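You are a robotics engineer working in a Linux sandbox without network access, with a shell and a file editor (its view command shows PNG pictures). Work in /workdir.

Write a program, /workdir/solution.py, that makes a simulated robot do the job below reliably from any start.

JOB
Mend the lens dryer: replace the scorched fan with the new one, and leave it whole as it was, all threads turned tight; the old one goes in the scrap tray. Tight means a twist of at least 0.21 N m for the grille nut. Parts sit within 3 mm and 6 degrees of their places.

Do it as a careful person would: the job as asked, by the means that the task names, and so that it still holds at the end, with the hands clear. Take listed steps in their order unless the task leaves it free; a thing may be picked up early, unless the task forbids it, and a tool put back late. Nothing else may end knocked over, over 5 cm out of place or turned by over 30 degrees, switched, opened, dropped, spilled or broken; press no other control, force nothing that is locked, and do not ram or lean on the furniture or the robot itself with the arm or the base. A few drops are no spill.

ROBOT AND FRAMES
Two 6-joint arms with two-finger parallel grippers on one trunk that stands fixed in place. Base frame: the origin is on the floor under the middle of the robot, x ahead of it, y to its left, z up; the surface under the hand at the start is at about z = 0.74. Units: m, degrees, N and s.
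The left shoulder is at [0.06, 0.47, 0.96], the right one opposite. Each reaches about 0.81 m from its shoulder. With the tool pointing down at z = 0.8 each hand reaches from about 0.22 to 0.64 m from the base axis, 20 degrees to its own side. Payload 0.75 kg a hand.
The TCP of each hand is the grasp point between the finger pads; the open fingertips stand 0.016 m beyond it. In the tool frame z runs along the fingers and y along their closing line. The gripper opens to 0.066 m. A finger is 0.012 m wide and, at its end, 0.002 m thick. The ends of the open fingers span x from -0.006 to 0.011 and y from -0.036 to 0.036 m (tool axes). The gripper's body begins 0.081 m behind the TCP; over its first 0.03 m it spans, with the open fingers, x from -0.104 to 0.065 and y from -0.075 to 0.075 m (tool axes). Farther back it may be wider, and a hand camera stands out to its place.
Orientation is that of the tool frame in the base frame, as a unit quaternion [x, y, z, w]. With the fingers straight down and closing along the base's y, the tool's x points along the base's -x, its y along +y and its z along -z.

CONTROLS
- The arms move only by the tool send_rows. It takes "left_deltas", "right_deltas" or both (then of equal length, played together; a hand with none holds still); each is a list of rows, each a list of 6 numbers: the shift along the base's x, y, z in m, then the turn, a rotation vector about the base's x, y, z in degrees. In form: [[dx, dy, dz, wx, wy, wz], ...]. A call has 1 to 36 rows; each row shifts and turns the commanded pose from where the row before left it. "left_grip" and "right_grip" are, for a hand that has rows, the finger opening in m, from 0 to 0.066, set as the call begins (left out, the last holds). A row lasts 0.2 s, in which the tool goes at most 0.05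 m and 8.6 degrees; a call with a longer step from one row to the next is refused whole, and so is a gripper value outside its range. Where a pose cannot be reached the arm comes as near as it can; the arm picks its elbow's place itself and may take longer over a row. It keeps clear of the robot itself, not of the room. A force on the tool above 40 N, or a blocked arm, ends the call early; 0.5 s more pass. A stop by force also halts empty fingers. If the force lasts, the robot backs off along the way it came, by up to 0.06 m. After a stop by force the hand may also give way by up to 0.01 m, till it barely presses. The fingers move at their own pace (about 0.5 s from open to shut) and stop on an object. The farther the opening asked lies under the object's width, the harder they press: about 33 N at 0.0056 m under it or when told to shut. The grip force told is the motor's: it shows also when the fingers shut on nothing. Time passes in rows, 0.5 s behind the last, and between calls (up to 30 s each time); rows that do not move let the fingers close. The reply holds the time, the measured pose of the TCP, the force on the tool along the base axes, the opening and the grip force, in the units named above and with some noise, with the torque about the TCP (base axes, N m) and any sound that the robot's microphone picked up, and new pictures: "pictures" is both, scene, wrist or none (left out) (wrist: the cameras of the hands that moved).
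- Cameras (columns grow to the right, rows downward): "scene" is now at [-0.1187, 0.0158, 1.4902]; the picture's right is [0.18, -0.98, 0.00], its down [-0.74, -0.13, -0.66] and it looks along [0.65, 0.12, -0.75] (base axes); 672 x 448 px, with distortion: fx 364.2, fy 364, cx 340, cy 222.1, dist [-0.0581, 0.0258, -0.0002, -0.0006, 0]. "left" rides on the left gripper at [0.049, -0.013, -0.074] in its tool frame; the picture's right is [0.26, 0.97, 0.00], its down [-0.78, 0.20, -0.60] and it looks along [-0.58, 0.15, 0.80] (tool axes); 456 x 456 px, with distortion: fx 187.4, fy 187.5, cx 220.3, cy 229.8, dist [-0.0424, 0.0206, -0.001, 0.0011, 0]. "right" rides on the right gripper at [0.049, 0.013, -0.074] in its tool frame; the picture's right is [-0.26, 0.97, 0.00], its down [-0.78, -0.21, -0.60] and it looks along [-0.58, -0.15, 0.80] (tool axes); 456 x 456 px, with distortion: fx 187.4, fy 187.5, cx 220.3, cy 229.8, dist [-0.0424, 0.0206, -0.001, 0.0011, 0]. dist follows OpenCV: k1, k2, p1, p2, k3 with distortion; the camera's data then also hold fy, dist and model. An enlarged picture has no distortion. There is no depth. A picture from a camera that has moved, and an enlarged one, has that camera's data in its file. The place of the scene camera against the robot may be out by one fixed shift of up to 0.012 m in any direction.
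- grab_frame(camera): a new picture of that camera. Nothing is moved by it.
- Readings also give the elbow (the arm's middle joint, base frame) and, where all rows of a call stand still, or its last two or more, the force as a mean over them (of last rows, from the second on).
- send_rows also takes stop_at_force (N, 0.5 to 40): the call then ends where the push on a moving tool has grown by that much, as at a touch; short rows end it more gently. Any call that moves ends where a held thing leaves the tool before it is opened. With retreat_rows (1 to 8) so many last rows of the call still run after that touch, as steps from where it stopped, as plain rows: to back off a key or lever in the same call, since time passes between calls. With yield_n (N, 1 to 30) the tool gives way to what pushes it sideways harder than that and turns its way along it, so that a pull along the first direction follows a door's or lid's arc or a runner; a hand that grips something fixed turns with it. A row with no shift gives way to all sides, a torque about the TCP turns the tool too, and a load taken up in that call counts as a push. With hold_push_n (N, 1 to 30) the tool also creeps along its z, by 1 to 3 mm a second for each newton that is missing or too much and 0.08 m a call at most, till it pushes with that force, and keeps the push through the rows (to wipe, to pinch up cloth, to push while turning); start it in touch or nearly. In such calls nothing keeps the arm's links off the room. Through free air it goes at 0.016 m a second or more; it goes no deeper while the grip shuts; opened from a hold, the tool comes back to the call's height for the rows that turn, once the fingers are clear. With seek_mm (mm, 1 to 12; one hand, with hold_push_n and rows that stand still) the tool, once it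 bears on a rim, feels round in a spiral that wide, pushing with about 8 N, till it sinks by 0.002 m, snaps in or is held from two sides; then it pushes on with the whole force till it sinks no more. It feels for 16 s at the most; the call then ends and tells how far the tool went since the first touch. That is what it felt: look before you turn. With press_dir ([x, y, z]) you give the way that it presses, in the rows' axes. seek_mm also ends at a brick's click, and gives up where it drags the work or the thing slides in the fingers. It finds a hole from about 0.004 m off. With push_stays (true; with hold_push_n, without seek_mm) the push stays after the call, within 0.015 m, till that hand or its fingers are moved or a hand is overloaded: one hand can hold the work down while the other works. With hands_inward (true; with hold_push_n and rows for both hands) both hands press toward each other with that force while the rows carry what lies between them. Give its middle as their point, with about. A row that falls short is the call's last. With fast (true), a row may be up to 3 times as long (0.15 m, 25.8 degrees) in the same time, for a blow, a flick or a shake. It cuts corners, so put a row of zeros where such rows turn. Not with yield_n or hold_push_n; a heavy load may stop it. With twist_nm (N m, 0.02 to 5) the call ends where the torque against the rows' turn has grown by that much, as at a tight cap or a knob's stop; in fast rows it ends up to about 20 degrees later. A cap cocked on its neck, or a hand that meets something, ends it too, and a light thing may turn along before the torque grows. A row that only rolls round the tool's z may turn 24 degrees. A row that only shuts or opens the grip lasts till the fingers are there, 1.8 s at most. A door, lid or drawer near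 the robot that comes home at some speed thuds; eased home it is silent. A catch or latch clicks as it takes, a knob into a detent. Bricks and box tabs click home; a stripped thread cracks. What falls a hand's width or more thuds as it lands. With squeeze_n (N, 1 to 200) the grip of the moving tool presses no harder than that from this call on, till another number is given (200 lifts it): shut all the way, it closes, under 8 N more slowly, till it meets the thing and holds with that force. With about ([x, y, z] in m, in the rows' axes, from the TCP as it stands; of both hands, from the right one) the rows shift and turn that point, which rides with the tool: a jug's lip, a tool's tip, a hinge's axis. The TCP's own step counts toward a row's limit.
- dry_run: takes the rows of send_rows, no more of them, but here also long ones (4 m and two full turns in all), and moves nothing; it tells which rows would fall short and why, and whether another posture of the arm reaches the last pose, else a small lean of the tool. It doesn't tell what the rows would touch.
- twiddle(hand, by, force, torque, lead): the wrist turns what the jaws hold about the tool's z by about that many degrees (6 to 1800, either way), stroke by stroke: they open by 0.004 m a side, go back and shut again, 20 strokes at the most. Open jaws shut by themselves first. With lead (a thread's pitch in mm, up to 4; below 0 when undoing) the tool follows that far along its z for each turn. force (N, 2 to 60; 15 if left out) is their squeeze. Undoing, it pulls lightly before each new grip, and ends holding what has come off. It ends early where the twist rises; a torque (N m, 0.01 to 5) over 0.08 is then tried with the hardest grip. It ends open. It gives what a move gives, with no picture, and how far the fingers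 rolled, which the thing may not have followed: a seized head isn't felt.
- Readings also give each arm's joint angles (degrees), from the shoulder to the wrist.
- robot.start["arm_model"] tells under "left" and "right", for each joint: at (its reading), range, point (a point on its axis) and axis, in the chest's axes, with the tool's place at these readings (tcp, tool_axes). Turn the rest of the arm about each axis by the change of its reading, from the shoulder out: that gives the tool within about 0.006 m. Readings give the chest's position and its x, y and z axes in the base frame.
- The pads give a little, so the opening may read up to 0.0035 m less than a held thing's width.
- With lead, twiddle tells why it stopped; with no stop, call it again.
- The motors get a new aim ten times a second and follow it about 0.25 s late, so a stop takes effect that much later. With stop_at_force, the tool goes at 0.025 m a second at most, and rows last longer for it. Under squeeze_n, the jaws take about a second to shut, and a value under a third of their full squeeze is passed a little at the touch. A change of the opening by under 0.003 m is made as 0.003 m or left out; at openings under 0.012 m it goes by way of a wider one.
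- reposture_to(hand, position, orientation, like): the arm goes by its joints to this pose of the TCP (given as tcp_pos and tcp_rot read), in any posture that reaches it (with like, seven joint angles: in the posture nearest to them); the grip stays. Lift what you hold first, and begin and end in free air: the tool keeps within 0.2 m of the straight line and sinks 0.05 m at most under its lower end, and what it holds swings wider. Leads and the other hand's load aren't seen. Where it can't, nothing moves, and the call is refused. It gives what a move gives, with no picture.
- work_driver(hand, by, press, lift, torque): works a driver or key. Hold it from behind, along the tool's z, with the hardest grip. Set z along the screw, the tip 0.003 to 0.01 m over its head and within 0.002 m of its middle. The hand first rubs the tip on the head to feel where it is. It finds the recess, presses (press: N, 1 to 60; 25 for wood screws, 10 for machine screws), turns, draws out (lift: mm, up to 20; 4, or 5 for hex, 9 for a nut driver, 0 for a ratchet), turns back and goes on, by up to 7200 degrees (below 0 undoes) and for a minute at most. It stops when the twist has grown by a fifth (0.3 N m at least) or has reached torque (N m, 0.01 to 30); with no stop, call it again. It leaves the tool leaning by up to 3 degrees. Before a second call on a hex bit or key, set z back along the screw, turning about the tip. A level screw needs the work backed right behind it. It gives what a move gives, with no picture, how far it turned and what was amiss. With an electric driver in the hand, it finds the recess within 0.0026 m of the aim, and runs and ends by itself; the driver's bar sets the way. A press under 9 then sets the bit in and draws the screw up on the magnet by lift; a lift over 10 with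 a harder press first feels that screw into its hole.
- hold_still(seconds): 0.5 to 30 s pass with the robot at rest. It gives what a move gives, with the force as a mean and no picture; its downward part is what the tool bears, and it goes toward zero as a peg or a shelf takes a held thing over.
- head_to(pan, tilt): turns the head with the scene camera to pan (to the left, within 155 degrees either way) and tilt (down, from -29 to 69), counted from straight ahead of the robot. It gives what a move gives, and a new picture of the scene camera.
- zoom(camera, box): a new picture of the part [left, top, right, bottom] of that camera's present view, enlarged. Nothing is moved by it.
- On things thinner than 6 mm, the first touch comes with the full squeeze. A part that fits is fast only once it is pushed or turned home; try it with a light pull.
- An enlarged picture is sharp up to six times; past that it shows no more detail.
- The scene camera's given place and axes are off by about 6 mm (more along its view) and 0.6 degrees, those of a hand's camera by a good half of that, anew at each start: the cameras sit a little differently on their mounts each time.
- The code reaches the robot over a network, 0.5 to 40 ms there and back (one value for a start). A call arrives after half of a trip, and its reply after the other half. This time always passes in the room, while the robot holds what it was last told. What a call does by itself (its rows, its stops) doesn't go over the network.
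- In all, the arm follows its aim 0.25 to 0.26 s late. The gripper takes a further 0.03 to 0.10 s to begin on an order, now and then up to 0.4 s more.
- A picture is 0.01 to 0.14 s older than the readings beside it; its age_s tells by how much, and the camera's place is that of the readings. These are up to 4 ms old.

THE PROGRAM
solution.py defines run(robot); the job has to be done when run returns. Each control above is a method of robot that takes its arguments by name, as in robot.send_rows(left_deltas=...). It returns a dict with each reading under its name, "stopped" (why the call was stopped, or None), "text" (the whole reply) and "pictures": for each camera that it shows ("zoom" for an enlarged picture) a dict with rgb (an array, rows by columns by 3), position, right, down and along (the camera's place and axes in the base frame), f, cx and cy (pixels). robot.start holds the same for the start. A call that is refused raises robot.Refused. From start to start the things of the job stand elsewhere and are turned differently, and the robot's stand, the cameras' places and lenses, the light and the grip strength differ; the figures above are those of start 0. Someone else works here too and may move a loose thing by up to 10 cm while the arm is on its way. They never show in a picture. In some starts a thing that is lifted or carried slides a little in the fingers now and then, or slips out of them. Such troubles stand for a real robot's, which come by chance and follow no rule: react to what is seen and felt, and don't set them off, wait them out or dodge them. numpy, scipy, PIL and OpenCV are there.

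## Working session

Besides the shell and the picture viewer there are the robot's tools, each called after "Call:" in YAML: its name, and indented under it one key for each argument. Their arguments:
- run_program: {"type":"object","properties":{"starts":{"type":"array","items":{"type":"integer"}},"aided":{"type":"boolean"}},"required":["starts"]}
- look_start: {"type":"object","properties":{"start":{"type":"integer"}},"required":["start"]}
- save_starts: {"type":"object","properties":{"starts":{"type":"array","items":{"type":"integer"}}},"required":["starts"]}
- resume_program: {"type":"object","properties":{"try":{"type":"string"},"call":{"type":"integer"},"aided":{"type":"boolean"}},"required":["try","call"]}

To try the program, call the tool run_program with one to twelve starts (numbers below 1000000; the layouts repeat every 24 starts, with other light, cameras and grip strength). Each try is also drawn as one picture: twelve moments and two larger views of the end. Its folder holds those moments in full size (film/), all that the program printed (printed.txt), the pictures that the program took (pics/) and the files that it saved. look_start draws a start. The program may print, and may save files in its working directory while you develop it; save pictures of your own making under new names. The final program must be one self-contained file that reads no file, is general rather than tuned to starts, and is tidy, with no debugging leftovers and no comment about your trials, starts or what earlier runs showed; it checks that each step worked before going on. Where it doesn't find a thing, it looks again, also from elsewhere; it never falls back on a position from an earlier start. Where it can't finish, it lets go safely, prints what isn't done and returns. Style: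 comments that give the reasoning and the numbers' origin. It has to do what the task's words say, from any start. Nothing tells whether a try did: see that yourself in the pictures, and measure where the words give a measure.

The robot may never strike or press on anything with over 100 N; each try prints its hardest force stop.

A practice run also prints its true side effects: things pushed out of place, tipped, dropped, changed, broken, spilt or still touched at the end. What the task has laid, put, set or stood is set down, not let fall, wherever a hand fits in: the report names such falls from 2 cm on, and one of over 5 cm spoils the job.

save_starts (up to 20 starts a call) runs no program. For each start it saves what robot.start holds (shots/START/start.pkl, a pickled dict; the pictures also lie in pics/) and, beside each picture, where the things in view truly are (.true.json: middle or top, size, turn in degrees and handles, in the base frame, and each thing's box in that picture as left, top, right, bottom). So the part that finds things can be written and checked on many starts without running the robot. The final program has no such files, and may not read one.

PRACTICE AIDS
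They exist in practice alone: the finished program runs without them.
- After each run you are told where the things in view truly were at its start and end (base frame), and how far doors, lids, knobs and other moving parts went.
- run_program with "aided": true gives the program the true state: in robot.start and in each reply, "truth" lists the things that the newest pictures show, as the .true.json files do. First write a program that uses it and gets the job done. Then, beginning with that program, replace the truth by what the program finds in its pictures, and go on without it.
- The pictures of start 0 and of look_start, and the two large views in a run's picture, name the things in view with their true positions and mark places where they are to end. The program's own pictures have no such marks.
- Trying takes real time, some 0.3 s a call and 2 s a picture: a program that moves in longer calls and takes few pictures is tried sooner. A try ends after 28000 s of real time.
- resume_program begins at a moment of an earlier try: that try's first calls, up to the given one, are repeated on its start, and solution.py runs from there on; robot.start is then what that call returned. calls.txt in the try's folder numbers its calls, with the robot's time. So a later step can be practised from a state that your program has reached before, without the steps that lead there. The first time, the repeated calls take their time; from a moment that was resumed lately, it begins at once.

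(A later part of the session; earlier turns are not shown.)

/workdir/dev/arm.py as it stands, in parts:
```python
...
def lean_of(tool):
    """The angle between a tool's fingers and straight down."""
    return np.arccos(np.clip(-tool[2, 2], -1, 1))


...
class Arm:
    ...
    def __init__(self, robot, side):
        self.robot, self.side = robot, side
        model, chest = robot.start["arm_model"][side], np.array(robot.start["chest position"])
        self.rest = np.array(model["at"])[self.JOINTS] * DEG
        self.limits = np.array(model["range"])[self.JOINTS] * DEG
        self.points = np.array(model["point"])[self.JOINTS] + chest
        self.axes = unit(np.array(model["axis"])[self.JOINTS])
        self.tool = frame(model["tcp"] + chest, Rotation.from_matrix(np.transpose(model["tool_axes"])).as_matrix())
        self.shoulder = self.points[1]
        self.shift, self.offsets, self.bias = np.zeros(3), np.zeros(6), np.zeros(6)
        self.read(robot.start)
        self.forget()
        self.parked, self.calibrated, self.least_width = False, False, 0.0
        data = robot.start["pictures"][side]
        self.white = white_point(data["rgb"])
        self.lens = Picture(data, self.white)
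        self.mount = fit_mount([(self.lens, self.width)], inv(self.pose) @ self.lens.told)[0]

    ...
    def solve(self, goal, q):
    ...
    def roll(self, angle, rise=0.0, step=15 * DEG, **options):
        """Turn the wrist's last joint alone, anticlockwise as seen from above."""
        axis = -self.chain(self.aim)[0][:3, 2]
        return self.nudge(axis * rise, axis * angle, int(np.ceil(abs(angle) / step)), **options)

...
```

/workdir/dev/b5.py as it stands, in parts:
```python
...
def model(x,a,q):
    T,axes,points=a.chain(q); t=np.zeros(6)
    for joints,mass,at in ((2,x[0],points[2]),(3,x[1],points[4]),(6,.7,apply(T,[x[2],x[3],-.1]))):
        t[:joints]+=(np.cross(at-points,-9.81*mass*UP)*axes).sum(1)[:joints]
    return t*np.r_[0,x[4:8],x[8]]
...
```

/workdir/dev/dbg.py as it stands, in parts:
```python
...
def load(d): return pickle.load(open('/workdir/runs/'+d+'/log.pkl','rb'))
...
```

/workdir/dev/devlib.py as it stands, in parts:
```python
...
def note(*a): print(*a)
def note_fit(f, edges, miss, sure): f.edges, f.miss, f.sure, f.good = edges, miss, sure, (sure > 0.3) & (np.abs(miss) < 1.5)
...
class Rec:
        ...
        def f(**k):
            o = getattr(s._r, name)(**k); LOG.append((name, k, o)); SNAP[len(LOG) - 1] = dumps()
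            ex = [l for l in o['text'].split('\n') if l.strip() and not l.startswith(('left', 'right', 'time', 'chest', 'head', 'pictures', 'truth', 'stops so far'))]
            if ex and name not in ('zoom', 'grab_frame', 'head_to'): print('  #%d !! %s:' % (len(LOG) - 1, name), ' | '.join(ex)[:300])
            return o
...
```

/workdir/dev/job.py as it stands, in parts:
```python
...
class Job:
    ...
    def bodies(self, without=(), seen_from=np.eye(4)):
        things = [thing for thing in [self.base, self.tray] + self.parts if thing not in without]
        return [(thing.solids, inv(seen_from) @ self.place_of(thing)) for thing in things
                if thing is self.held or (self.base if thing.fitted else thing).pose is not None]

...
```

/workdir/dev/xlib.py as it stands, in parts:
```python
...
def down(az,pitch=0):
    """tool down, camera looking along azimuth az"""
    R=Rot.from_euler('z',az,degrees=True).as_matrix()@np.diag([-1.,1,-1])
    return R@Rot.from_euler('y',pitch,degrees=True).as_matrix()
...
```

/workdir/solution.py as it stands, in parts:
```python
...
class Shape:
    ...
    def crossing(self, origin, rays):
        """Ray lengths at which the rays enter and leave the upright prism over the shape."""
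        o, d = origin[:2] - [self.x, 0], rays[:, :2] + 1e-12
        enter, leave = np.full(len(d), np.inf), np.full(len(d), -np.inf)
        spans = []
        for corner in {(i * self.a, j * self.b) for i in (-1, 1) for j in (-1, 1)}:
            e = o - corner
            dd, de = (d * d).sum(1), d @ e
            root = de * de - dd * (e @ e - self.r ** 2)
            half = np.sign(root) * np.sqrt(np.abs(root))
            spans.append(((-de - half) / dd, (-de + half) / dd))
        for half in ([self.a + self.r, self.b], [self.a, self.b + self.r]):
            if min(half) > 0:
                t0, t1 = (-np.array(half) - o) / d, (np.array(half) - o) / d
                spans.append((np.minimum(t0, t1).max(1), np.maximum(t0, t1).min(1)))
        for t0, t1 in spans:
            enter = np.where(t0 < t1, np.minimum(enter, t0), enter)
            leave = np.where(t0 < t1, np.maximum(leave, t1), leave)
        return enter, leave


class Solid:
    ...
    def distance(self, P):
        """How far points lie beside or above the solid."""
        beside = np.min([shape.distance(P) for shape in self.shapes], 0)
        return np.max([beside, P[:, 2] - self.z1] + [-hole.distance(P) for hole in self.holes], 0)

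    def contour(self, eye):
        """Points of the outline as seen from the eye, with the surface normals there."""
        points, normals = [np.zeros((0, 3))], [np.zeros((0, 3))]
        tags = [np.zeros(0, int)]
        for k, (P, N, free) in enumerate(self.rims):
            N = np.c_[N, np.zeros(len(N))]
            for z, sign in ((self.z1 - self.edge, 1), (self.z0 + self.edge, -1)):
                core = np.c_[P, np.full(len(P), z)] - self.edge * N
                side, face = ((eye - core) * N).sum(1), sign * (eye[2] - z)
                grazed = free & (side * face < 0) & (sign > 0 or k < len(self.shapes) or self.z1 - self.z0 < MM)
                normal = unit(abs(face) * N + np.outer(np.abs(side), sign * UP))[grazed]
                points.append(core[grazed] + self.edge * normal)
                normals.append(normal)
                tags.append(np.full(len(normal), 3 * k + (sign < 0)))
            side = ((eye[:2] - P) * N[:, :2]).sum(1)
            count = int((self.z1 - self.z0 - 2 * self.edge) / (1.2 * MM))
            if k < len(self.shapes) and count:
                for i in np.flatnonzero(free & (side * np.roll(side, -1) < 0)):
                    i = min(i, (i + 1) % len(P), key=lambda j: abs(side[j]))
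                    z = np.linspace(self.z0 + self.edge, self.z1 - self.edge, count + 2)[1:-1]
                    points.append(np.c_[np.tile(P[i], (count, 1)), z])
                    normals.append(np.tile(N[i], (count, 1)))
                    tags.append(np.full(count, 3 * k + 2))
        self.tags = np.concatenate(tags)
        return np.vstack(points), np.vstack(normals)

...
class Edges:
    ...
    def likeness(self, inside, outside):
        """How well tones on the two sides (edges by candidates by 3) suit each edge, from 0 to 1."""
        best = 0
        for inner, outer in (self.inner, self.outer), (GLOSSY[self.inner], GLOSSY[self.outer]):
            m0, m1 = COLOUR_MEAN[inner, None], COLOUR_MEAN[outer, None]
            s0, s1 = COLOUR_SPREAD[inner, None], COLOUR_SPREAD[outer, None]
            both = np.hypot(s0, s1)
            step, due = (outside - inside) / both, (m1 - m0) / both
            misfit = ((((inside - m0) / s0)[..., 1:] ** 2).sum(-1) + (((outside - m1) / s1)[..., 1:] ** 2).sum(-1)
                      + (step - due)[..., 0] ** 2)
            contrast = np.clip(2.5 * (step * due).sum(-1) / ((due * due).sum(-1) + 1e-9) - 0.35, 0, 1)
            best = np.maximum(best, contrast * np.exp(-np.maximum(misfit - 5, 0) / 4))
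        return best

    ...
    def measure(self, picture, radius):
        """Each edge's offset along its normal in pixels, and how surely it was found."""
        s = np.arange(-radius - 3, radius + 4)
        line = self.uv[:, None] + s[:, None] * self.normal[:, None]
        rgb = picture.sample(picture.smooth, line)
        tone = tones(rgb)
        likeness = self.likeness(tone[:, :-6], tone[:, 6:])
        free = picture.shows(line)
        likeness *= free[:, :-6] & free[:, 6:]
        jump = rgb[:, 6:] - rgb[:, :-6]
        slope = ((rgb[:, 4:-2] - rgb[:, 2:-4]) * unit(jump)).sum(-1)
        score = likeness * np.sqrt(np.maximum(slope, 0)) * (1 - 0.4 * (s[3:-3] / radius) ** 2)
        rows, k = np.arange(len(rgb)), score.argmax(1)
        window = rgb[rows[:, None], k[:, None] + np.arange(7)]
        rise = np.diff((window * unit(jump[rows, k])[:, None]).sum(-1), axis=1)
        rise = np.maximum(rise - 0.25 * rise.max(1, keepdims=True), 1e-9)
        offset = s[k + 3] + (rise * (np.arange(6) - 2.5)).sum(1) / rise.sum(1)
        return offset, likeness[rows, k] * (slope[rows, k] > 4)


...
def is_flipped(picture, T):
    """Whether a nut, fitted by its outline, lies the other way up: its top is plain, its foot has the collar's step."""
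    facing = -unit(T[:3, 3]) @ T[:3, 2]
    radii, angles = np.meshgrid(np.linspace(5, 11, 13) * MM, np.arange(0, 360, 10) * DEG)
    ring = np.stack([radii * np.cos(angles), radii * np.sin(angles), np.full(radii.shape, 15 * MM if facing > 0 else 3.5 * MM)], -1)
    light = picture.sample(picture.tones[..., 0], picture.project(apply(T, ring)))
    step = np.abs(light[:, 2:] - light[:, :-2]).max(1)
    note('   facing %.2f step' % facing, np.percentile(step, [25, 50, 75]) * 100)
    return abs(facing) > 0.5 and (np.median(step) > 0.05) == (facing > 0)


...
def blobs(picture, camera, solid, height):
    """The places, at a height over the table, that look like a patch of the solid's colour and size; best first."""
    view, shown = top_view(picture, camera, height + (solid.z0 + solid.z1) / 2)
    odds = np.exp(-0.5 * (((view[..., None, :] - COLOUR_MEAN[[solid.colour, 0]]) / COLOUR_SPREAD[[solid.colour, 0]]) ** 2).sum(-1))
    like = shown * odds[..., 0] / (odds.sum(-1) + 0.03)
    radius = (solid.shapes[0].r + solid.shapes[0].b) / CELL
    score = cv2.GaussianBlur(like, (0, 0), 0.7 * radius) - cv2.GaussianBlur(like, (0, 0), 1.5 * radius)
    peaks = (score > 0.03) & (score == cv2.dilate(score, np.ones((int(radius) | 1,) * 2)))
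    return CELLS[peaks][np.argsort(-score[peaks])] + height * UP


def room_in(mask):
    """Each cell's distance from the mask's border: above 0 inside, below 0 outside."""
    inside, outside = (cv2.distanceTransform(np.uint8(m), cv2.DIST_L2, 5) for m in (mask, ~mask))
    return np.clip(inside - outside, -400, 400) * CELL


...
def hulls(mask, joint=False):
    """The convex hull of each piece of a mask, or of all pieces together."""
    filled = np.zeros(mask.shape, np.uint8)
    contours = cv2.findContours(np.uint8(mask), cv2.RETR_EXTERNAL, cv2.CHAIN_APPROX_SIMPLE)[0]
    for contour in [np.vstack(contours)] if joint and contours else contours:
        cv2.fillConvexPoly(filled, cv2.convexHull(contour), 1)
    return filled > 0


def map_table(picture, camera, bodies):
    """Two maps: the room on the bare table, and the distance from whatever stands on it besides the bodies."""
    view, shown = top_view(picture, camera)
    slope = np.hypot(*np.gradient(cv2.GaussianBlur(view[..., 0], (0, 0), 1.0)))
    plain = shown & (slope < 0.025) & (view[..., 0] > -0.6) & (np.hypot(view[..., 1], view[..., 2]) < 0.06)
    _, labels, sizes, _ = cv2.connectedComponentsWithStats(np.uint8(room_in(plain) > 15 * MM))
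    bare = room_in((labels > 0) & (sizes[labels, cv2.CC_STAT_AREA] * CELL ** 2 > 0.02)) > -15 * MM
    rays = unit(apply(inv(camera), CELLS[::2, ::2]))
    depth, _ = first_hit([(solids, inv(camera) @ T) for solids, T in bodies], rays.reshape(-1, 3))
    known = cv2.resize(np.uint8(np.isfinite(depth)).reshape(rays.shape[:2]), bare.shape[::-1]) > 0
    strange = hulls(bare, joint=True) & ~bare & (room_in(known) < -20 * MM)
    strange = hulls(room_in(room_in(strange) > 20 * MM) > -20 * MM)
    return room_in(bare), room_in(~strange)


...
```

```bash
cd /workdir/dev; mkdir -p old45; cp vis.py arm.py table.py job.py devlib.py old45/
cat > vis.py <<'E'
"""Mend the lens dryer: take it apart, swap the scorched fan for the new one, and put it together again.

The dryer is a base with a motor shaft and two threaded studs. The fan sits on the shaft. The shroud, the heater
plate and the grille are stacked on the studs, in that order, and two nuts hold the stack down.

The parts' holes have half a millimetre of play, while the arms' readings are some millimetres and degrees out.
So each fine move is steered by one picture of the hand's camera that shows the part and its place together: models
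of the things are fitted to its colour edges. Each step is chosen from the present state of the parts, so that after
a slip, or when someone has moved a thing, the job looks again and goes on from what it finds.

Poses are 4 x 4 matrices in the robot's base frame, unless said otherwise. Units are m, rad, N and s.
"""
import itertools

import cv2
import numpy as np
from scipy.optimize import least_squares
from scipy.spatial.transform import Rotation

MM = 0.001
DEG = np.pi / 180
UP = np.array([0.0, 0.0, 1.0])
TABLE = 0.74  # height of the table, as given with the robot


# ---------------------------------------------------------------------------------------------------------------------
# Poses

def turn(vector):
    """The rotation matrix of a rotation vector."""
    return cv2.Rodrigues(np.asarray(vector, float))[0]


def rotvec(R):
    return Rotation.from_matrix(R).as_rotvec()


def frame(p=(0, 0, 0), R=None, yaw=0.0):
    T = np.eye(4)
    T[:3, :3] = turn(UP * yaw) if R is None else R
    T[:3, 3] = p
    return T


def inv(T):
    return frame(-T[:3, :3].T @ T[:3, 3], T[:3, :3].T)


def apply(T, P):
    return np.asarray(P, float) @ T[:3, :3].T + T[:3, 3]


def unit(v):
    return v / np.maximum(np.linalg.norm(v, axis=-1, keepdims=True), 1e-12)


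def raised(T, dz):
    return frame(UP * dz) @ T


def way_to(A, B, point=(0, 0, 0)):
    """The shift of a point and the turn, as six numbers, that lead from one pose to another."""
    return np.r_[apply(B, point) - apply(A, point), rotvec(B[:3, :3] @ A[:3, :3].T)]


def moved(T, way):
    return frame(T[:3, 3] + way[:3], turn(way[3:]) @ T[:3, :3])


def heading_of(v):
    return np.arctan2(v[1], v[0])


def tool_down(heading):
    """Tool axes with the fingers down and the hand's camera looking along the heading."""
    return turn(UP * heading) @ np.diag([-1.0, 1.0, -1.0])


def lean_of(tool):
    """The angle between a tool's fingers and straight down."""
    return np.arccos(np.clip(-tool[2, 2], -1, 1))


# ---------------------------------------------------------------------------------------------------------------------
# Models of the things

# Each material's tones (see tones), as read from white-balanced pictures with the brightness counted from the
# table's, and their spread from light to shade.
COLOURS = {
    "table": ((0.0, 0.0, 0.0), (0.35, 0.035, 0.04)),
    "blue": ((-0.5, -0.17, 0.0), (0.4, 0.065, 0.05)),
    "cream": ((0.15, 0.065, 0.03), (0.3, 0.045, 0.05)),
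    "black": ((-1.3, -0.03, 0.0), (0.4, 0.06, 0.06)),
    "lid": ((-0.85, -0.02, 0.0), (0.35, 0.05, 0.05)),
    "pit": ((-1.9, -0.01, 0.0), (0.4, 0.06, 0.06)),
    "sheen": ((-0.6, -0.01, 0.0), (0.2, 0.04, 0.04)),
    "brass": ((-0.65, 0.3, 0.11), (0.45, 0.11, 0.09)),
    "glare": ((0.4, 0.06, 0.05), (0.25, 0.08, 0.06)),
    "bore": ((-1.4, 0.22, 0.0), (0.45, 0.13, 0.11)),
    "yellow": ((-0.3, 0.42, 0.23), (0.45, 0.1, 0.1)),
    "brown": ((-1.2, 0.16, -0.01), (0.45, 0.07, 0.06)),
    "steel": ((-0.6, 0.0, 0.0), (0.55, 0.06, 0.05)),
    "red": ((-0.7, 0.5, -0.45), (0.35, 0.15, 0.15)),
}
COLOUR_NAMES = list(COLOURS)
COLOUR_MEAN, COLOUR_SPREAD = np.array(list(COLOURS.values())).transpose(1, 0, 2)
# Some materials have a second look, where they mirror the lamp or it shines into them.
LIT = np.array([COLOUR_NAMES.index({"black": "sheen", "brass": "glare", "pit": "table"}.get(name, name))
                for name in COLOURS])


class Shape:
    """A rectangle of half sides (a, b) about (x, 0), grown by the radius r; all given in mm."""

    def __init__(self, r, a=0.0, b=0.0, x=0.0):
        self.r, self.a, self.b, self.x = r * MM, a * MM, b * MM, x * MM

    def distance(self, P):
        """How far points lie outside the shape; below 0 inside."""
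        d = np.abs(P[:, :2] - [self.x, 0]) - [self.a, self.b]
        return np.linalg.norm(np.maximum(d, 0), axis=1) + np.minimum(d.max(1), 0) - self.r

    def outline(self):
        """Some 130 points round the shape, no closer than a pixel of a hand's camera, and their normals."""
        length = 2 * np.pi * self.r + 4 * (self.a + self.b)
        step = np.clip(length / 130, 0.8 * MM, 3 * MM)
        corners = np.array([[1, 1], [-1, 1], [-1, -1], [1, -1], [1, 1]]) * [self.a, self.b]
        points, normals = [], []
        for k in range(4):
            n = max(2, round(self.r * np.pi / 2 / step))
            m = round(np.linalg.norm(corners[k + 1] - corners[k]) / step)
            angles = np.r_[k + (np.arange(n) + 0.5) / n, np.full(m, k + 1)] * np.pi / 2
            along = np.r_[np.zeros(n), (np.arange(m) + 0.5) / max(m, 1)]
            normals.append(np.c_[np.cos(angles), np.sin(angles)])
            points.append(corners[k] + np.outer(along, corners[k + 1] - corners[k]))
        normals = np.vstack(normals)
        return np.vstack(points) + self.r * normals + [self.x, 0], normals

    def crossing(self, origin, rays):
        """Ray lengths at which the rays enter and leave the upright prism over the shape."""
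        o, d = origin[:2] - [self.x, 0], rays[:, :2] + 1e-12
        spans = []
        # The shape is convex, and made up of a circle at each corner and two crossed rectangles.
        for corner in {(i * self.a, j * self.b) for i in (-1, 1) for j in (-1, 1)}:
            e = o - corner
            dd, de = (d * d).sum(1), d @ e
            root = de * de - dd * (e @ e - self.r ** 2)
            half = np.sign(root) * np.sqrt(np.abs(root))
            spans.append(((-de - half) / dd, (-de + half) / dd))
        for half in ([self.a + self.r, self.b], [self.a, self.b + self.r]):
            if min(half) > 0:
                t0, t1 = (-np.array(half) - o) / d, (np.array(half) - o) / d
                spans.append((np.minimum(t0, t1).max(1), np.maximum(t0, t1).min(1)))
        enter, leave = np.full(len(d), np.inf), np.full(len(d), -np.inf)
        for t0, t1 in spans:
            enter = np.where(t0 < t1, np.minimum(enter, t0), enter)
            leave = np.where(t0 < t1, np.maximum(leave, t1), leave)
        return enter, leave


class Solid:
    """An upright prism of one colour from z0 to z1 (mm): a union of shapes, less holes, with rounded edges.

    One that is not sharp hides what lies behind it, but its own outline is too faint or thin to measure by.
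    """

    def __init__(self, colour, z0, z1, shapes, holes=(), edge=0.0, sharp=True):
        self.colour, self.z0, self.z1 = COLOUR_NAMES.index(colour), z0 * MM, z1 * MM
        self.shapes, self.holes, self.edge = shapes, holes, edge * MM
        self.rims = []
        for shape in shapes if sharp else ():
            P, N = shape.outline()
            free = np.ones(len(P), bool)
            for other in shapes:
                if other is not shape:
                    free &= other.distance(P) > 3 * MM  # two shapes meet in a fillet
            self.rims.append((P, N, free))
        for hole in holes if sharp else ():
            P, N = hole.outline()
            self.rims.append((P, -N, np.ones(len(P), bool)))

    def distance(self, P):
        """How far points lie beside or above the solid."""
        beside = np.min([shape.distance(P) for shape in self.shapes], 0)
        return np.max([beside, P[:, 2] - self.z1] + [-hole.distance(P) for hole in self.holes], 0)

    def contour(self, eye):
        """Points of the outline as seen from the eye, with the surface normals there."""
        points, normals = [np.zeros((0, 3))], [np.zeros((0, 3))]
        for k, (P, N, free) in enumerate(self.rims):
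            N, outer = np.c_[N, np.zeros(len(N))], k < len(self.shapes)
            # A rim belongs to the outline where the eye sees just one of the two faces that meet in it.
            for z, sign in ((self.z1 - self.edge, 1), (self.z0 + self.edge, -1)):
                core = np.c_[P, np.full(len(P), z)] - self.edge * N
                side, face = ((eye - core) * N).sum(1), sign * (eye[2] - z)
                grazed = free & (side * face < 0) & (sign > 0 or outer or self.z1 - self.z0 < MM)
                normal = unit(abs(face) * N + np.outer(np.abs(side), sign * UP))[grazed]
                points.append(core[grazed] + self.edge * normal)
                normals.append(normal)
            # So does an upright line wherever the wall turns away from the eye.
            side = ((eye[:2] - P) * N[:, :2]).sum(1)
            count = int((self.z1 - self.z0 - 2 * self.edge) / (1.2 * MM))
            for i in np.flatnonzero(free & (side * np.roll(side, -1) < 0)) if outer and count else ():
                i = min(i, (i + 1) % len(P), key=lambda j: abs(side[j]))
                z = np.linspace(self.z0 + self.edge, self.z1 - self.edge, count + 2)[1:-1]
                points.append(np.c_[np.tile(P[i], (count, 1)), z])
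                normals.append(np.tile(N[i], (count, 1)))
        return np.vstack(points), np.vstack(normals)

    def depth(self, eye, rays):
        """Ray lengths to the first hit. Seen aslant, rounding takes about 0.55 of its radius off a sharp edge."""
        t0 = (self.z0 + 0.55 * self.edge - eye[2]) / (rays[:, 2] + 1e-12)
        t1 = (self.z1 - 0.55 * self.edge - eye[2]) / (rays[:, 2] + 1e-12)
        holes = [hole.crossing(eye, rays) for hole in self.holes]
        best = np.full(len(rays), np.inf)
        for shape in self.shapes:
            enter, leave = shape.crossing(eye, rays)
            enter, leave = np.maximum(enter, np.minimum(t0, t1)), np.minimum(leave, np.maximum(t0, t1))
            for h0, h1 in holes:
                enter = np.where((h0 < enter) & (enter < h1), h1, enter)
            best = np.where((enter < leave) & (enter > 0), np.minimum(best, enter), best)
        return best


# The things' sizes in mm, measured from pictures of them. Each has its frame in the middle of its foot, with x along
# its length. Its first solid is its bulk, by whose colour it is searched for.
BASE = [Solid("blue", 11, 40, [Shape(20, a=62, b=36)], edge=3),                     # housing, above its feet
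        Solid("black", 40, 40.2, [Shape(35.3)]),                                    # air intake
        Solid("table", 40, 40.4, [Shape(18.4)]),                                    # motor, as grey as the table
        Solid("steel", 40, 60, [Shape(3)], sharp=False),                            # shaft
        Solid("steel", 40, 111, [Shape(3, x=-60), Shape(3, x=60)], sharp=False)]    # studs
PLATE = [Shape(46), Shape(12, a=60)]                                                # a disc with an ear for each stud
SHROUD = [Solid("black", 0, 22, PLATE, [Shape(38)], sharp=False),                   # slotted wall
          Solid("black", 0, 22, [Shape(12, x=-60), Shape(12, x=60)], edge=1.5),     # ears
          Solid("black", 22, 27.2, PLATE, [Shape(21.8)], sharp=False),              # lid
          Solid("lid", 27.2, 27.6, PLATE, [Shape(21.8)]),                           # its lighter top face
          Solid("pit", 0, 0.2, [Shape(38)], sharp=False),                           # shade within
          Solid("pit", 27.6, 27.8, [Shape(3.5, x=-60), Shape(3.5, x=60)])]          # stud holes
HEATER = [Solid("cream", 0, 15, PLATE, [Shape(0.5, a=24, b=24)], edge=1),
          Solid("steel", 2, 13, [Shape(0.5, a=24, b=24)], sharp=False)]             # element
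GRILLE = [Solid("blue", 0, 15, PLATE, [Shape(37.3)], edge=1.5),
          Solid("steel", 2, 10, [Shape(37.3)], sharp=False)]                        # bars
NUT = [Solid("brass", 3.5, 15, [Shape(14)], edge=0.6),
       Solid("brass", 0, 3.5, [Shape(7.5)]),                                        # collar
       Solid("bore", 15, 15.2, [Shape(3.6)]),
       Solid("bore", -0.2, 0, [Shape(3.6)])]
NEW_FAN, OLD_FAN = ([Solid(colour, 0, 3, [Shape(33)]),
                     Solid(colour, 3, 25, [Shape(9)], sharp=False)]                 # hub
                    for colour in ("yellow", "brown"))
TRAY_FLOOR = Shape(8, a=55, b=45)
TRAY = [Solid("red", 0, 25, [Shape(10, a=55, b=45)], [Shape(7, a=55, b=45)], edge=1),
        Solid("red", 0, 0.2, [TRAY_FLOOR], sharp=False)]


def first_hit(bodies, rays):
    """Depth and colour that rays from a camera meet; bodies are (solids, pose in that camera's frame)."""
    depth, colour = np.full(len(rays), np.inf), np.zeros(len(rays), int)
    for solids, T in bodies:
        eye, local = inv(T)[:3, 3], rays @ T[:3, :3]
        for solid in solids:
            d = solid.depth(eye, local)
            colour[d < depth] = solid.colour
            depth = np.minimum(depth, d)
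    return depth, colour


# ---------------------------------------------------------------------------------------------------------------------
# Measuring in pictures

def tones(rgb):
    """Log brightness, red against blue, and green against both. The 30 keeps the grain of dark pixels out."""
    r, g, b = rgb[..., 0], rgb[..., 1], rgb[..., 2]
    total = r + g + b + 30
    return np.stack([np.log(total), (r - b) / total, (2 * g - r - b) / total], -1)


def white_point(rgb):
    """A camera's colour cast: most of the brighter pixels show the grey table and walls."""
    pixels = cv2.blur(rgb, (5, 5))[::4, ::4].reshape(-1, 3).astype(float)
    total = pixels.sum(1)
    pixels = pixels[(total > np.percentile(total, 60)) & (pixels.max(1) < 250)]
    white = np.median(pixels / pixels.mean(1, keepdims=True), axis=0)
    return white / white.mean()


class Picture:
    """A white-balanced picture with its lens, and the camera's pose as the robot tells it."""

    def __init__(self, data, white):
        self.height, self.width = data["rgb"].shape[:2]
        self.f = np.array([data["f"], data.get("fy", data["f"])])
        self.centre = np.array([data["cx"], data["cy"]])
        self.dist = np.array(data.get("dist", np.zeros(5)), float)
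        axes = np.array([data["right"], data["down"], data["along"]]).T
        self.told = frame(data["position"], Rotation.from_matrix(axes).as_matrix())
        self.smooth = cv2.GaussianBlur(data["rgb"].astype(np.float32) / np.float32(white), (0, 0), 0.7)
        self.tones = tones(self.smooth)
        self.hidden = np.zeros((self.height, self.width), np.uint8)

    def project(self, P):
        """Pixels of points in the camera's frame, by OpenCV's lens model."""
        x, y = (P[..., :2] / np.maximum(P[..., 2:], 1e-3)).T
        k1, k2, p1, p2, k3 = self.dist
        r2 = np.minimum(x * x + y * y, 4.0)
        gain = 1 + r2 * (k1 + r2 * (k2 + r2 * k3))
        return np.array([x * gain + 2 * p1 * x * y + p2 * (r2 + 2 * x * x),
                         y * gain + p1 * (r2 + 2 * y * y) + 2 * p2 * x * y]).T * self.f + self.centre

    def shows(self, uv):
        inside = ((uv > 2) & (uv < [self.width - 3, self.height - 3])).all(-1)
        u, v = np.where(inside[..., None], uv + 0.5, 0).astype(int).T
        return inside & (self.hidden[v, u].T == 0)


def sample(image, uv):
    return cv2.remap(image, uv.astype(np.float32), None, cv2.INTER_LINEAR, borderMode=cv2.BORDER_REPLICATE)


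class Edges:
    """The colour edges that some bodies should show among others; their poses are in the camera's frame."""

    def __init__(self, picture, bodies, others):
        P, N, inner = [], [], []
        for solids, T in bodies:
            for solid in solids:
                points, normals = solid.contour(inv(T)[:3, 3])
                P.append(apply(T, points))
                N.append(normals @ T[:3, :3].T)
                inner.append(np.full(len(points), solid.colour))
        P, N, inner = np.vstack(P), np.vstack(N), np.concatenate(inner)
        # An edge counts if nothing hides it, and if another colour lies beside it for more than the blur of 2 pixels.
        reach = np.linalg.norm(P, axis=1)
        aside = N * np.maximum(0.6 * MM, 2 * reach / picture.f[0])[:, None]
        depth, within = first_hit(bodies + others, unit(P - aside))
        _, outer = first_hit(bodies + others, unit(P + aside))
        _, beyond = first_hit(bodies + others, unit(P + 1.8 * aside))
        uv = picture.project(P)
        keep = ((within == inner) & (outer != inner) & (outer == beyond) & (depth > reach - 45 * MM)
                & (P[:, 2] > 0.02) & picture.shows(uv))
        along = unit(picture.project(P + 1e-4 * np.cross(unit(P), N)) - uv)
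        self.P, self.uv, self.normal = P[keep], uv[keep], np.c_[along[:, 1], -along[:, 0]][keep]
        self.inner, self.outer = inner[keep], outer[keep]

    def likeness(self, inside, outside):
        """How well tones on the two sides (edges by candidates by 3) suit each edge, from 0 to 1.

        Exposure is unknown, so of the brightness only the step counts. That leaves five tones, each of which may be
        off by its spread.
        """
        best = 0
        for inner, outer in (self.inner, self.outer), (LIT[self.inner], LIT[self.outer]):
            m0, m1 = COLOUR_MEAN[inner, None], COLOUR_MEAN[outer, None]
            s0, s1 = COLOUR_SPREAD[inner, None], COLOUR_SPREAD[outer, None]
            both = np.hypot(s0, s1)
            step, due = (outside - inside) / both, (m1 - m0) / both
            misfit = ((((inside - m0) / s0)[..., 1:] ** 2).sum(-1) + (((outside - m1) / s1)[..., 1:] ** 2).sum(-1)
                      + (step - due)[..., 0] ** 2)
            contrast = np.clip(2.5 * (step * due).sum(-1) / ((due * due).sum(-1) + 1e-9) - 0.35, 0, 1)
            best = np.maximum(best, contrast * np.exp(-np.maximum(misfit - 5, 0) / 4))
        return best

    def best_shift(self, picture, radius):
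        """The shift of all edges together, within a radius in pixels, that suits the picture best."""
        step = max(2.0, radius / 14)
        grid = np.arange(-radius, radius + 1, step)
        shifts = np.stack(np.meshgrid(grid, grid), -1).reshape(-1, 2)
        aside = (1.5 + 0.7 * step) * self.normal
        score = self.likeness(sample(picture.tones, (self.uv - aside)[:, None] + shifts),
                              sample(picture.tones, (self.uv + aside)[:, None] + shifts)).mean(0)
        return shifts[np.argmax(score * (1 - 0.15 * (shifts ** 2).sum(1) / radius ** 2))]

    def measure(self, picture, radius):
        """Each edge's offset along its normal in pixels, and how surely it was found."""
        s = np.arange(-radius - 3, radius + 4)
        line = self.uv[:, None] + s[:, None] * self.normal[:, None]
        rgb, free = sample(picture.smooth, line), picture.shows(line)
        tone = tones(rgb)
        # Colours are taken 3 pixels to either side, clear of the blur. Of like edges the steeper and nearer one wins.
        likeness = self.likeness(tone[:, :-6], tone[:, 6:]) * (free[:, :-6] & free[:, 6:])
        jump = rgb[:, 6:] - rgb[:, :-6]
        slope = ((rgb[:, 4:-2] - rgb[:, 2:-4]) * unit(jump)).sum(-1)
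        score = likeness * np.sqrt(np.maximum(slope, 0)) * (1 - 0.4 * (s[3:-3] / radius) ** 2)
        rows, k = np.arange(len(rgb)), score.argmax(1)
        # The centroid of the rise places the edge to a fraction of a pixel. A slope under 4 levels is mere grain.
        window = rgb[rows[:, None], k[:, None] + np.arange(7)]
        rise = np.diff((window * unit(jump[rows, k])[:, None]).sum(-1), axis=1)
        rise = np.maximum(rise - 0.25 * rise.max(1, keepdims=True), 1e-9)
        offset = s[k + 3] + (rise * (np.arange(6) - 2.5)).sum(1) / rise.sum(1)
        return offset, likeness[rows, k] * (slope[rows, k] > 4)


# The share of a thing's due edges that a picture bears out: two thirds and more where the thing is in plain view,
# under a third where it is not there.
SEEN, PLAIN = 0.45, 0.7


class Fit:
    """A pose in the camera's frame, its covariance, and the count and share of the due edges that bear it out."""

    def __init__(self, T, information, good=(False,)):
        self.T, self.cov, self.count, self.share = T, np.linalg.inv(information), np.sum(good), np.mean(good)

    def score(self):
        return self.count * self.share


def fit(picture, parts, guess, spread, others=(), radius=12, pivot=(0, 0, 0)):
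    """Fit the pose of a rigid group of (solids, place) by pulling its edges onto the picture's.

    The spread (six deviations about the pivot in the group's axes, or their covariance) tells how sure the guess is,
    and the radius by how many pixels it may be off. The search for edges narrows from pass to pass.
    """
    prior = np.diag(1 / np.asarray(spread, float) ** 2) if np.ndim(spread) == 1 else np.linalg.inv(spread)
    T, axes = guess, guess[:3, :3]
    for reach in [None, 12, 8, 5, 3, 3][0 if radius > 12 else 1 if radius >= 8 else 3:]:
        edges = Edges(picture, [(solids, T @ place) for solids, place in parts], list(others))
        if len(edges.P) < 8:
            return Fit(guess, prior)
        if reach:
            (offset, sure), scale = edges.measure(picture, reach), max(0.7, reach / 4)
        else:
            offset, sure, scale = edges.normal @ edges.best_shift(picture, radius), np.ones(len(edges.P)), 6.0
        local = apply(inv(T), edges.P)
        for tolerance in 3, 1.5, 1.5, 1.5:  # Gauss-Newton steps; edges that miss by more than this lose their weight
            P = apply(T, local)
            uv = picture.project(P)
            miss = offset - ((uv - edges.uv) * edges.normal).sum(1)
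            pull = np.stack([((picture.project(P + 1e-5 * axis) - uv) * edges.normal).sum(1) / 1e-5
                             for axis in axes.T], 1)
            J = np.c_[pull, np.cross((P - apply(T, pivot)) @ axes, pull)]
            weight = sure / (2.5 * scale) ** 2  # neighbouring edges err alike, so each counts for less
            if reach:
                weight = weight / (1 + (miss / (scale * tolerance)) ** 2) ** 2
            away = (way_to(guess, T, pivot).reshape(2, 3) @ axes).ravel()
            information = J.T @ (J * weight[:, None]) + prior
            step = np.linalg.solve(information, J.T @ (weight * miss) - prior @ away)
            R = turn(axes @ step[3:]) @ T[:3, :3]
            T = frame(apply(T, pivot) + axes @ step[:3] - R @ pivot, R)
    note_fit(edges, miss, sure)
    return Fit(T, information, (sure > 0.3) & (np.abs(miss) < 1.5))


def is_flipped(picture, T):
    """Whether a nut, fitted by its outline, lies the other way up.

    Its top is plain, to 0.02 in log brightness; on its foot the collar's rim at 7.5 mm makes a step of over 0.1.
    """
    facing = -unit(T[:3, 3]) @ T[:3, 2]
    radii, angles = np.meshgrid(np.linspace(5, 11, 13) * MM, np.arange(0, 360, 10) * DEG)
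    face = np.full(radii.shape, NUT[0].z1 if facing > 0 else NUT[0].z0)
    ring = np.stack([radii * np.cos(angles), radii * np.sin(angles), face], -1)
    light = sample(picture.tones[..., 0], picture.project(apply(T, ring)))
    step = np.abs(light[:, 2:] - light[:, :-2]).max(1)
    note('   facing %.2f step' % facing, np.percentile(step, [25, 50, 75]) * 100)
    return abs(facing) > 0.5 and (np.median(step) > 0.05) == (facing > 0)


# Corners of a shut finger's outline in the tool frame, measured from pictures of the hand's camera and scaled by the
# given size of the fingertip. FINGER_SHADE adds the finger's root, to cover all that it hides from that camera.
FINGER = np.array([[15.73, 17.65, -20], [8.61, 1.96, 16], [8.61, -0.1, 16], [-1.23, -0.1, 16], [-21.6, 5.59, -40]]) * MM
FINGER_SHADE = np.vstack([[[-23, 9, -68], [20, 60, -75], [34, 60, -48], [34, 22, -48], [20, 12, -30]],
                          FINGER / MM, [[-26, 6, -52]]]) * MM


def finger_edges(width):
    """Points on the straight edges of both fingers at an opening, and for each a point a little farther along."""
    points, ahead = [], []
    for side in (-1, 1):
        corners = (FINGER + [0, width / 2, 0]) * [1, side, 1]
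        for a, b, count in ((0, 1, 24), (2, 3, 8), (3, 4, 32)):
            points.append(corners[a] + np.linspace(0.1, 0.9, count)[:, None] * (corners[b] - corners[a]))
            ahead.append(points[-1] + 0.01 * side * (corners[b] - corners[a]))
    return np.vstack(points), np.vstack(ahead)


def fit_mount(picture, width, told):
    """The true pose of a hand's camera in the tool frame, from the outline of the dark fingers in its picture."""
    def mount(x):
        return moved(told, x)

    def outline(x):
        uv, ahead = (picture.project(apply(inv(mount(x)), P)) for P in finger_edges(width))
        along = unit(ahead - uv)
        return uv, np.c_[-along[:, 1], along[:, 0]]

    def misses(x, uv, normal, clear):
        return np.r_[((outline(x)[0] - uv) * normal).sum(1)[clear], x / doubt]

    doubt = np.repeat([4 * MM, 0.35 * DEG], 3)  # the given error of the told pose; the search spans three times that
    grid = np.arange(-12, 12.1, 1.2) * MM
    shifts = np.stack(np.meshgrid(grid, grid, grid), -1).reshape(-1, 3)
    uv = picture.project(apply(inv(told), finger_edges(width)[0][::2, None] - shifts))
    aside, light = 2.5 * outline(np.zeros(6))[1][::2, None], picture.tones[..., 0]
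    score = np.clip(sample(light, uv + aside) - sample(light, uv - aside), 0, 0.8).mean(0)
    x = np.r_[shifts[score.argmax()], np.zeros(3)]
    for reach in 8, 4, 3:
        uv, normal = outline(x)
        s = np.arange(-reach - 2, reach + 3)
        light = sample(picture.smooth, uv[:, None] + s[:, None] * normal[:, None]).sum(-1)
        rise = light[:, 2:] - light[:, :-2]
        rows, k = np.arange(len(uv)), rise[:, 1:-1].argmax(1) + 1
        a, b, c = rise[rows, k - 1], rise[rows, k], rise[rows, k + 1]
        offset = s[k + 1] + np.clip((a - c) / (2 * (a - 2 * b + c) - 1e-6), -1, 1)  # the top of a parabola
        found = uv + offset[:, None] * normal, normal, (b > 40) & picture.shows(uv)
        x = least_squares(misses, x, loss="cauchy", x_scale=MM, args=found).x
    return mount(x)


def hide_fingers(picture, mount, width):
    for side in (-1, 1):
        corners = (FINGER_SHADE + [0, width / 2, 0]) * [1, side, 1]
        outline = np.linspace(corners, np.roll(corners, -1, 0), 6, axis=1).reshape(-1, 3)
        uv = np.round(picture.project(apply(inv(mount), outline))).astype(np.int32)
        cv2.fillPoly(picture.hidden, [uv], 1)
        cv2.polylines(picture.hidden, [uv], True, 1, 5)
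E
cat > table.py <<'E'


# ---------------------------------------------------------------------------------------------------------------------
# Maps of the table

# A grid over all of the table that the arms reach, about as fine as a pixel of the head's camera there.
CELL = 2.5 * MM
CELLS = np.stack(np.meshgrid(np.arange(0.1, 0.8, CELL), np.arange(-0.55, 0.62, CELL), [TABLE], indexing="ij"),
                 -1)[:, :, 0]


def top_view(picture, camera, height=0.0):
    """The tones at a height over the table as seen from above, with the brightness counted from the table's."""
    uv = picture.project(apply(inv(camera), CELLS + height * UP))
    view, shown = sample(picture.tones, uv), picture.shows(uv)
    view[..., 0] -= np.percentile(view[shown, 0], 60)
    return view, shown


def blobs(picture, camera, solid, height):
    """The places, at a height over the table, that look like a patch of the solid's colour and size; best first."""
    view, shown = top_view(picture, camera, height + (solid.z0 + solid.z1) / 2)
    rivals = [solid.colour, COLOUR_NAMES.index("table")]
    odds = np.exp(-0.5 * (((view[..., None, :] - COLOUR_MEAN[rivals]) / COLOUR_SPREAD[rivals]) ** 2).sum(-1))
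    like = shown * odds[..., 0] / (odds.sum(-1) + 0.03)  # the 0.03 stands for all other colours
    radius = (solid.shapes[0].r + solid.shapes[0].b) / CELL
    score = cv2.GaussianBlur(like, (0, 0), 0.7 * radius) - cv2.GaussianBlur(like, (0, 0), 1.5 * radius)
    peaks = (score > 0.03) & (score == cv2.dilate(score, np.ones((int(radius) | 1,) * 2)))
    return CELLS[peaks][np.argsort(-score[peaks])] + height * UP


def room_in(mask):
    """Each cell's distance from the mask's border: above 0 inside, below 0 outside."""
    inside, outside = (cv2.distanceTransform(np.uint8(m), cv2.DIST_L2, 5) for m in (mask, ~mask))
    return np.clip(inside - outside, -400, 400) * CELL


def lookup(grid, points):
    index = np.round((points[..., :2] - CELLS[0, 0, :2]) / CELL).astype(int)
    index = np.clip(index, 0, np.array(grid.shape) - 1)
    return grid[index[..., 0], index[..., 1]]


def hulls(mask, joint=False):
    """The convex hull of each piece of a mask, or of all pieces together."""
    filled = np.zeros(mask.shape, np.uint8)
    contours = cv2.findContours(np.uint8(mask), cv2.RETR_EXTERNAL, cv2.CHAIN_APPROX_SIMPLE)[0]
    for contour in [np.vstack(contours)] if joint and contours else contours:
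        cv2.fillConvexPoly(filled, cv2.convexHull(contour), 1)
    return filled > 0


def map_table(picture, camera, bodies):
    """Two maps: the room on the bare table, and the distance from whatever stands on it besides the bodies."""
    view, shown = top_view(picture, camera)
    # Bare table is even, grey and lighter than the floor, in stretches over 3 cm wide and of 2 square dm at least.
    slope = np.hypot(*np.gradient(cv2.GaussianBlur(view[..., 0], (0, 0), 1.0)))
    plain = shown & (slope < 0.025) & (view[..., 0] > -0.6) & (np.hypot(view[..., 1], view[..., 2]) < 0.06)
    _, labels, sizes, _ = cv2.connectedComponentsWithStats(np.uint8(room_in(plain) > 15 * MM))
    bare = room_in((labels > 0) & (sizes[labels, cv2.CC_STAT_AREA] * CELL ** 2 > 0.02)) > -15 * MM
    # Whatever else covers more than 4 cm of it, like the standing leaflet, is a thing to keep clear of.
    rays = unit(apply(inv(camera), CELLS[::2, ::2]))
    depth, _ = first_hit([(solids, inv(camera) @ T) for solids, T in bodies], rays.reshape(-1, 3))
    known = cv2.resize(np.uint8(np.isfinite(depth)).reshape(rays.shape[:2]), bare.shape[::-1]) > 0
    strange = hulls(bare, joint=True) & ~bare & (room_in(known) < -20 * MM)
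    strange = hulls(room_in(room_in(strange) > 20 * MM) > -20 * MM)
    return room_in(bare), room_in(~strange)
E
grep -n 'rays(\|\.limits\|\.rgb' job.py arm.py; python3 - <<'E'
import pickle,numpy as np
S=pickle.load(open('/workdir/runs/045_start129/snap.pkl','rb'))
m=S['start']['arm_model']['left']
for k,v in m.items(): print(k,np.round(v,3).tolist())
E
```

```text
arm.py:48:        self.limits = np.array(model["range"])[self.JOINTS] * DEG
at [49.99, 6.86, 0.0, 76.3, 0.0, 98.0, 49.82]
range [[-175.0, 175.0], [-104.0, 70.0], [0.0, 0.0], [2.0, 178.0], [-175.0, 175.0], [-105.0, 126.0], [-175.0, 175.0]]
point [[0.06, 0.47, -0.048], [0.06, 0.47, 0.0], [0.06, 0.47, 0.0], [0.121, 0.397, 0.291], [0.249, 0.245, 0.314], [0.313, 0.169, 0.326], [0.311, 0.171, 0.222]]
axis [[0.0, 0.0, -1.0], [0.766, 0.643, 0.0], [0.0, 0.0, 0.0], [0.766, 0.643, 0.0], [-0.638, 0.76, -0.119], [0.766, 0.643, 0.0], [0.013, -0.016, 1.0]]Traceback (most recent call last):
  File "<stdin>", line 4, in <module>
    return _wrapfunc(a, 'round', decimals=decimals, out=out)
    return _wrapit(obj, method, *args, **kwds)
    result = getattr(arr, method)(*args, **kwds)
numpy._core._exceptions._UFuncOutputCastingError: Cannot cast ufunc 'multiply' output from dtype('float64') to dtype('bool') with casting rule 'same_kind'
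```

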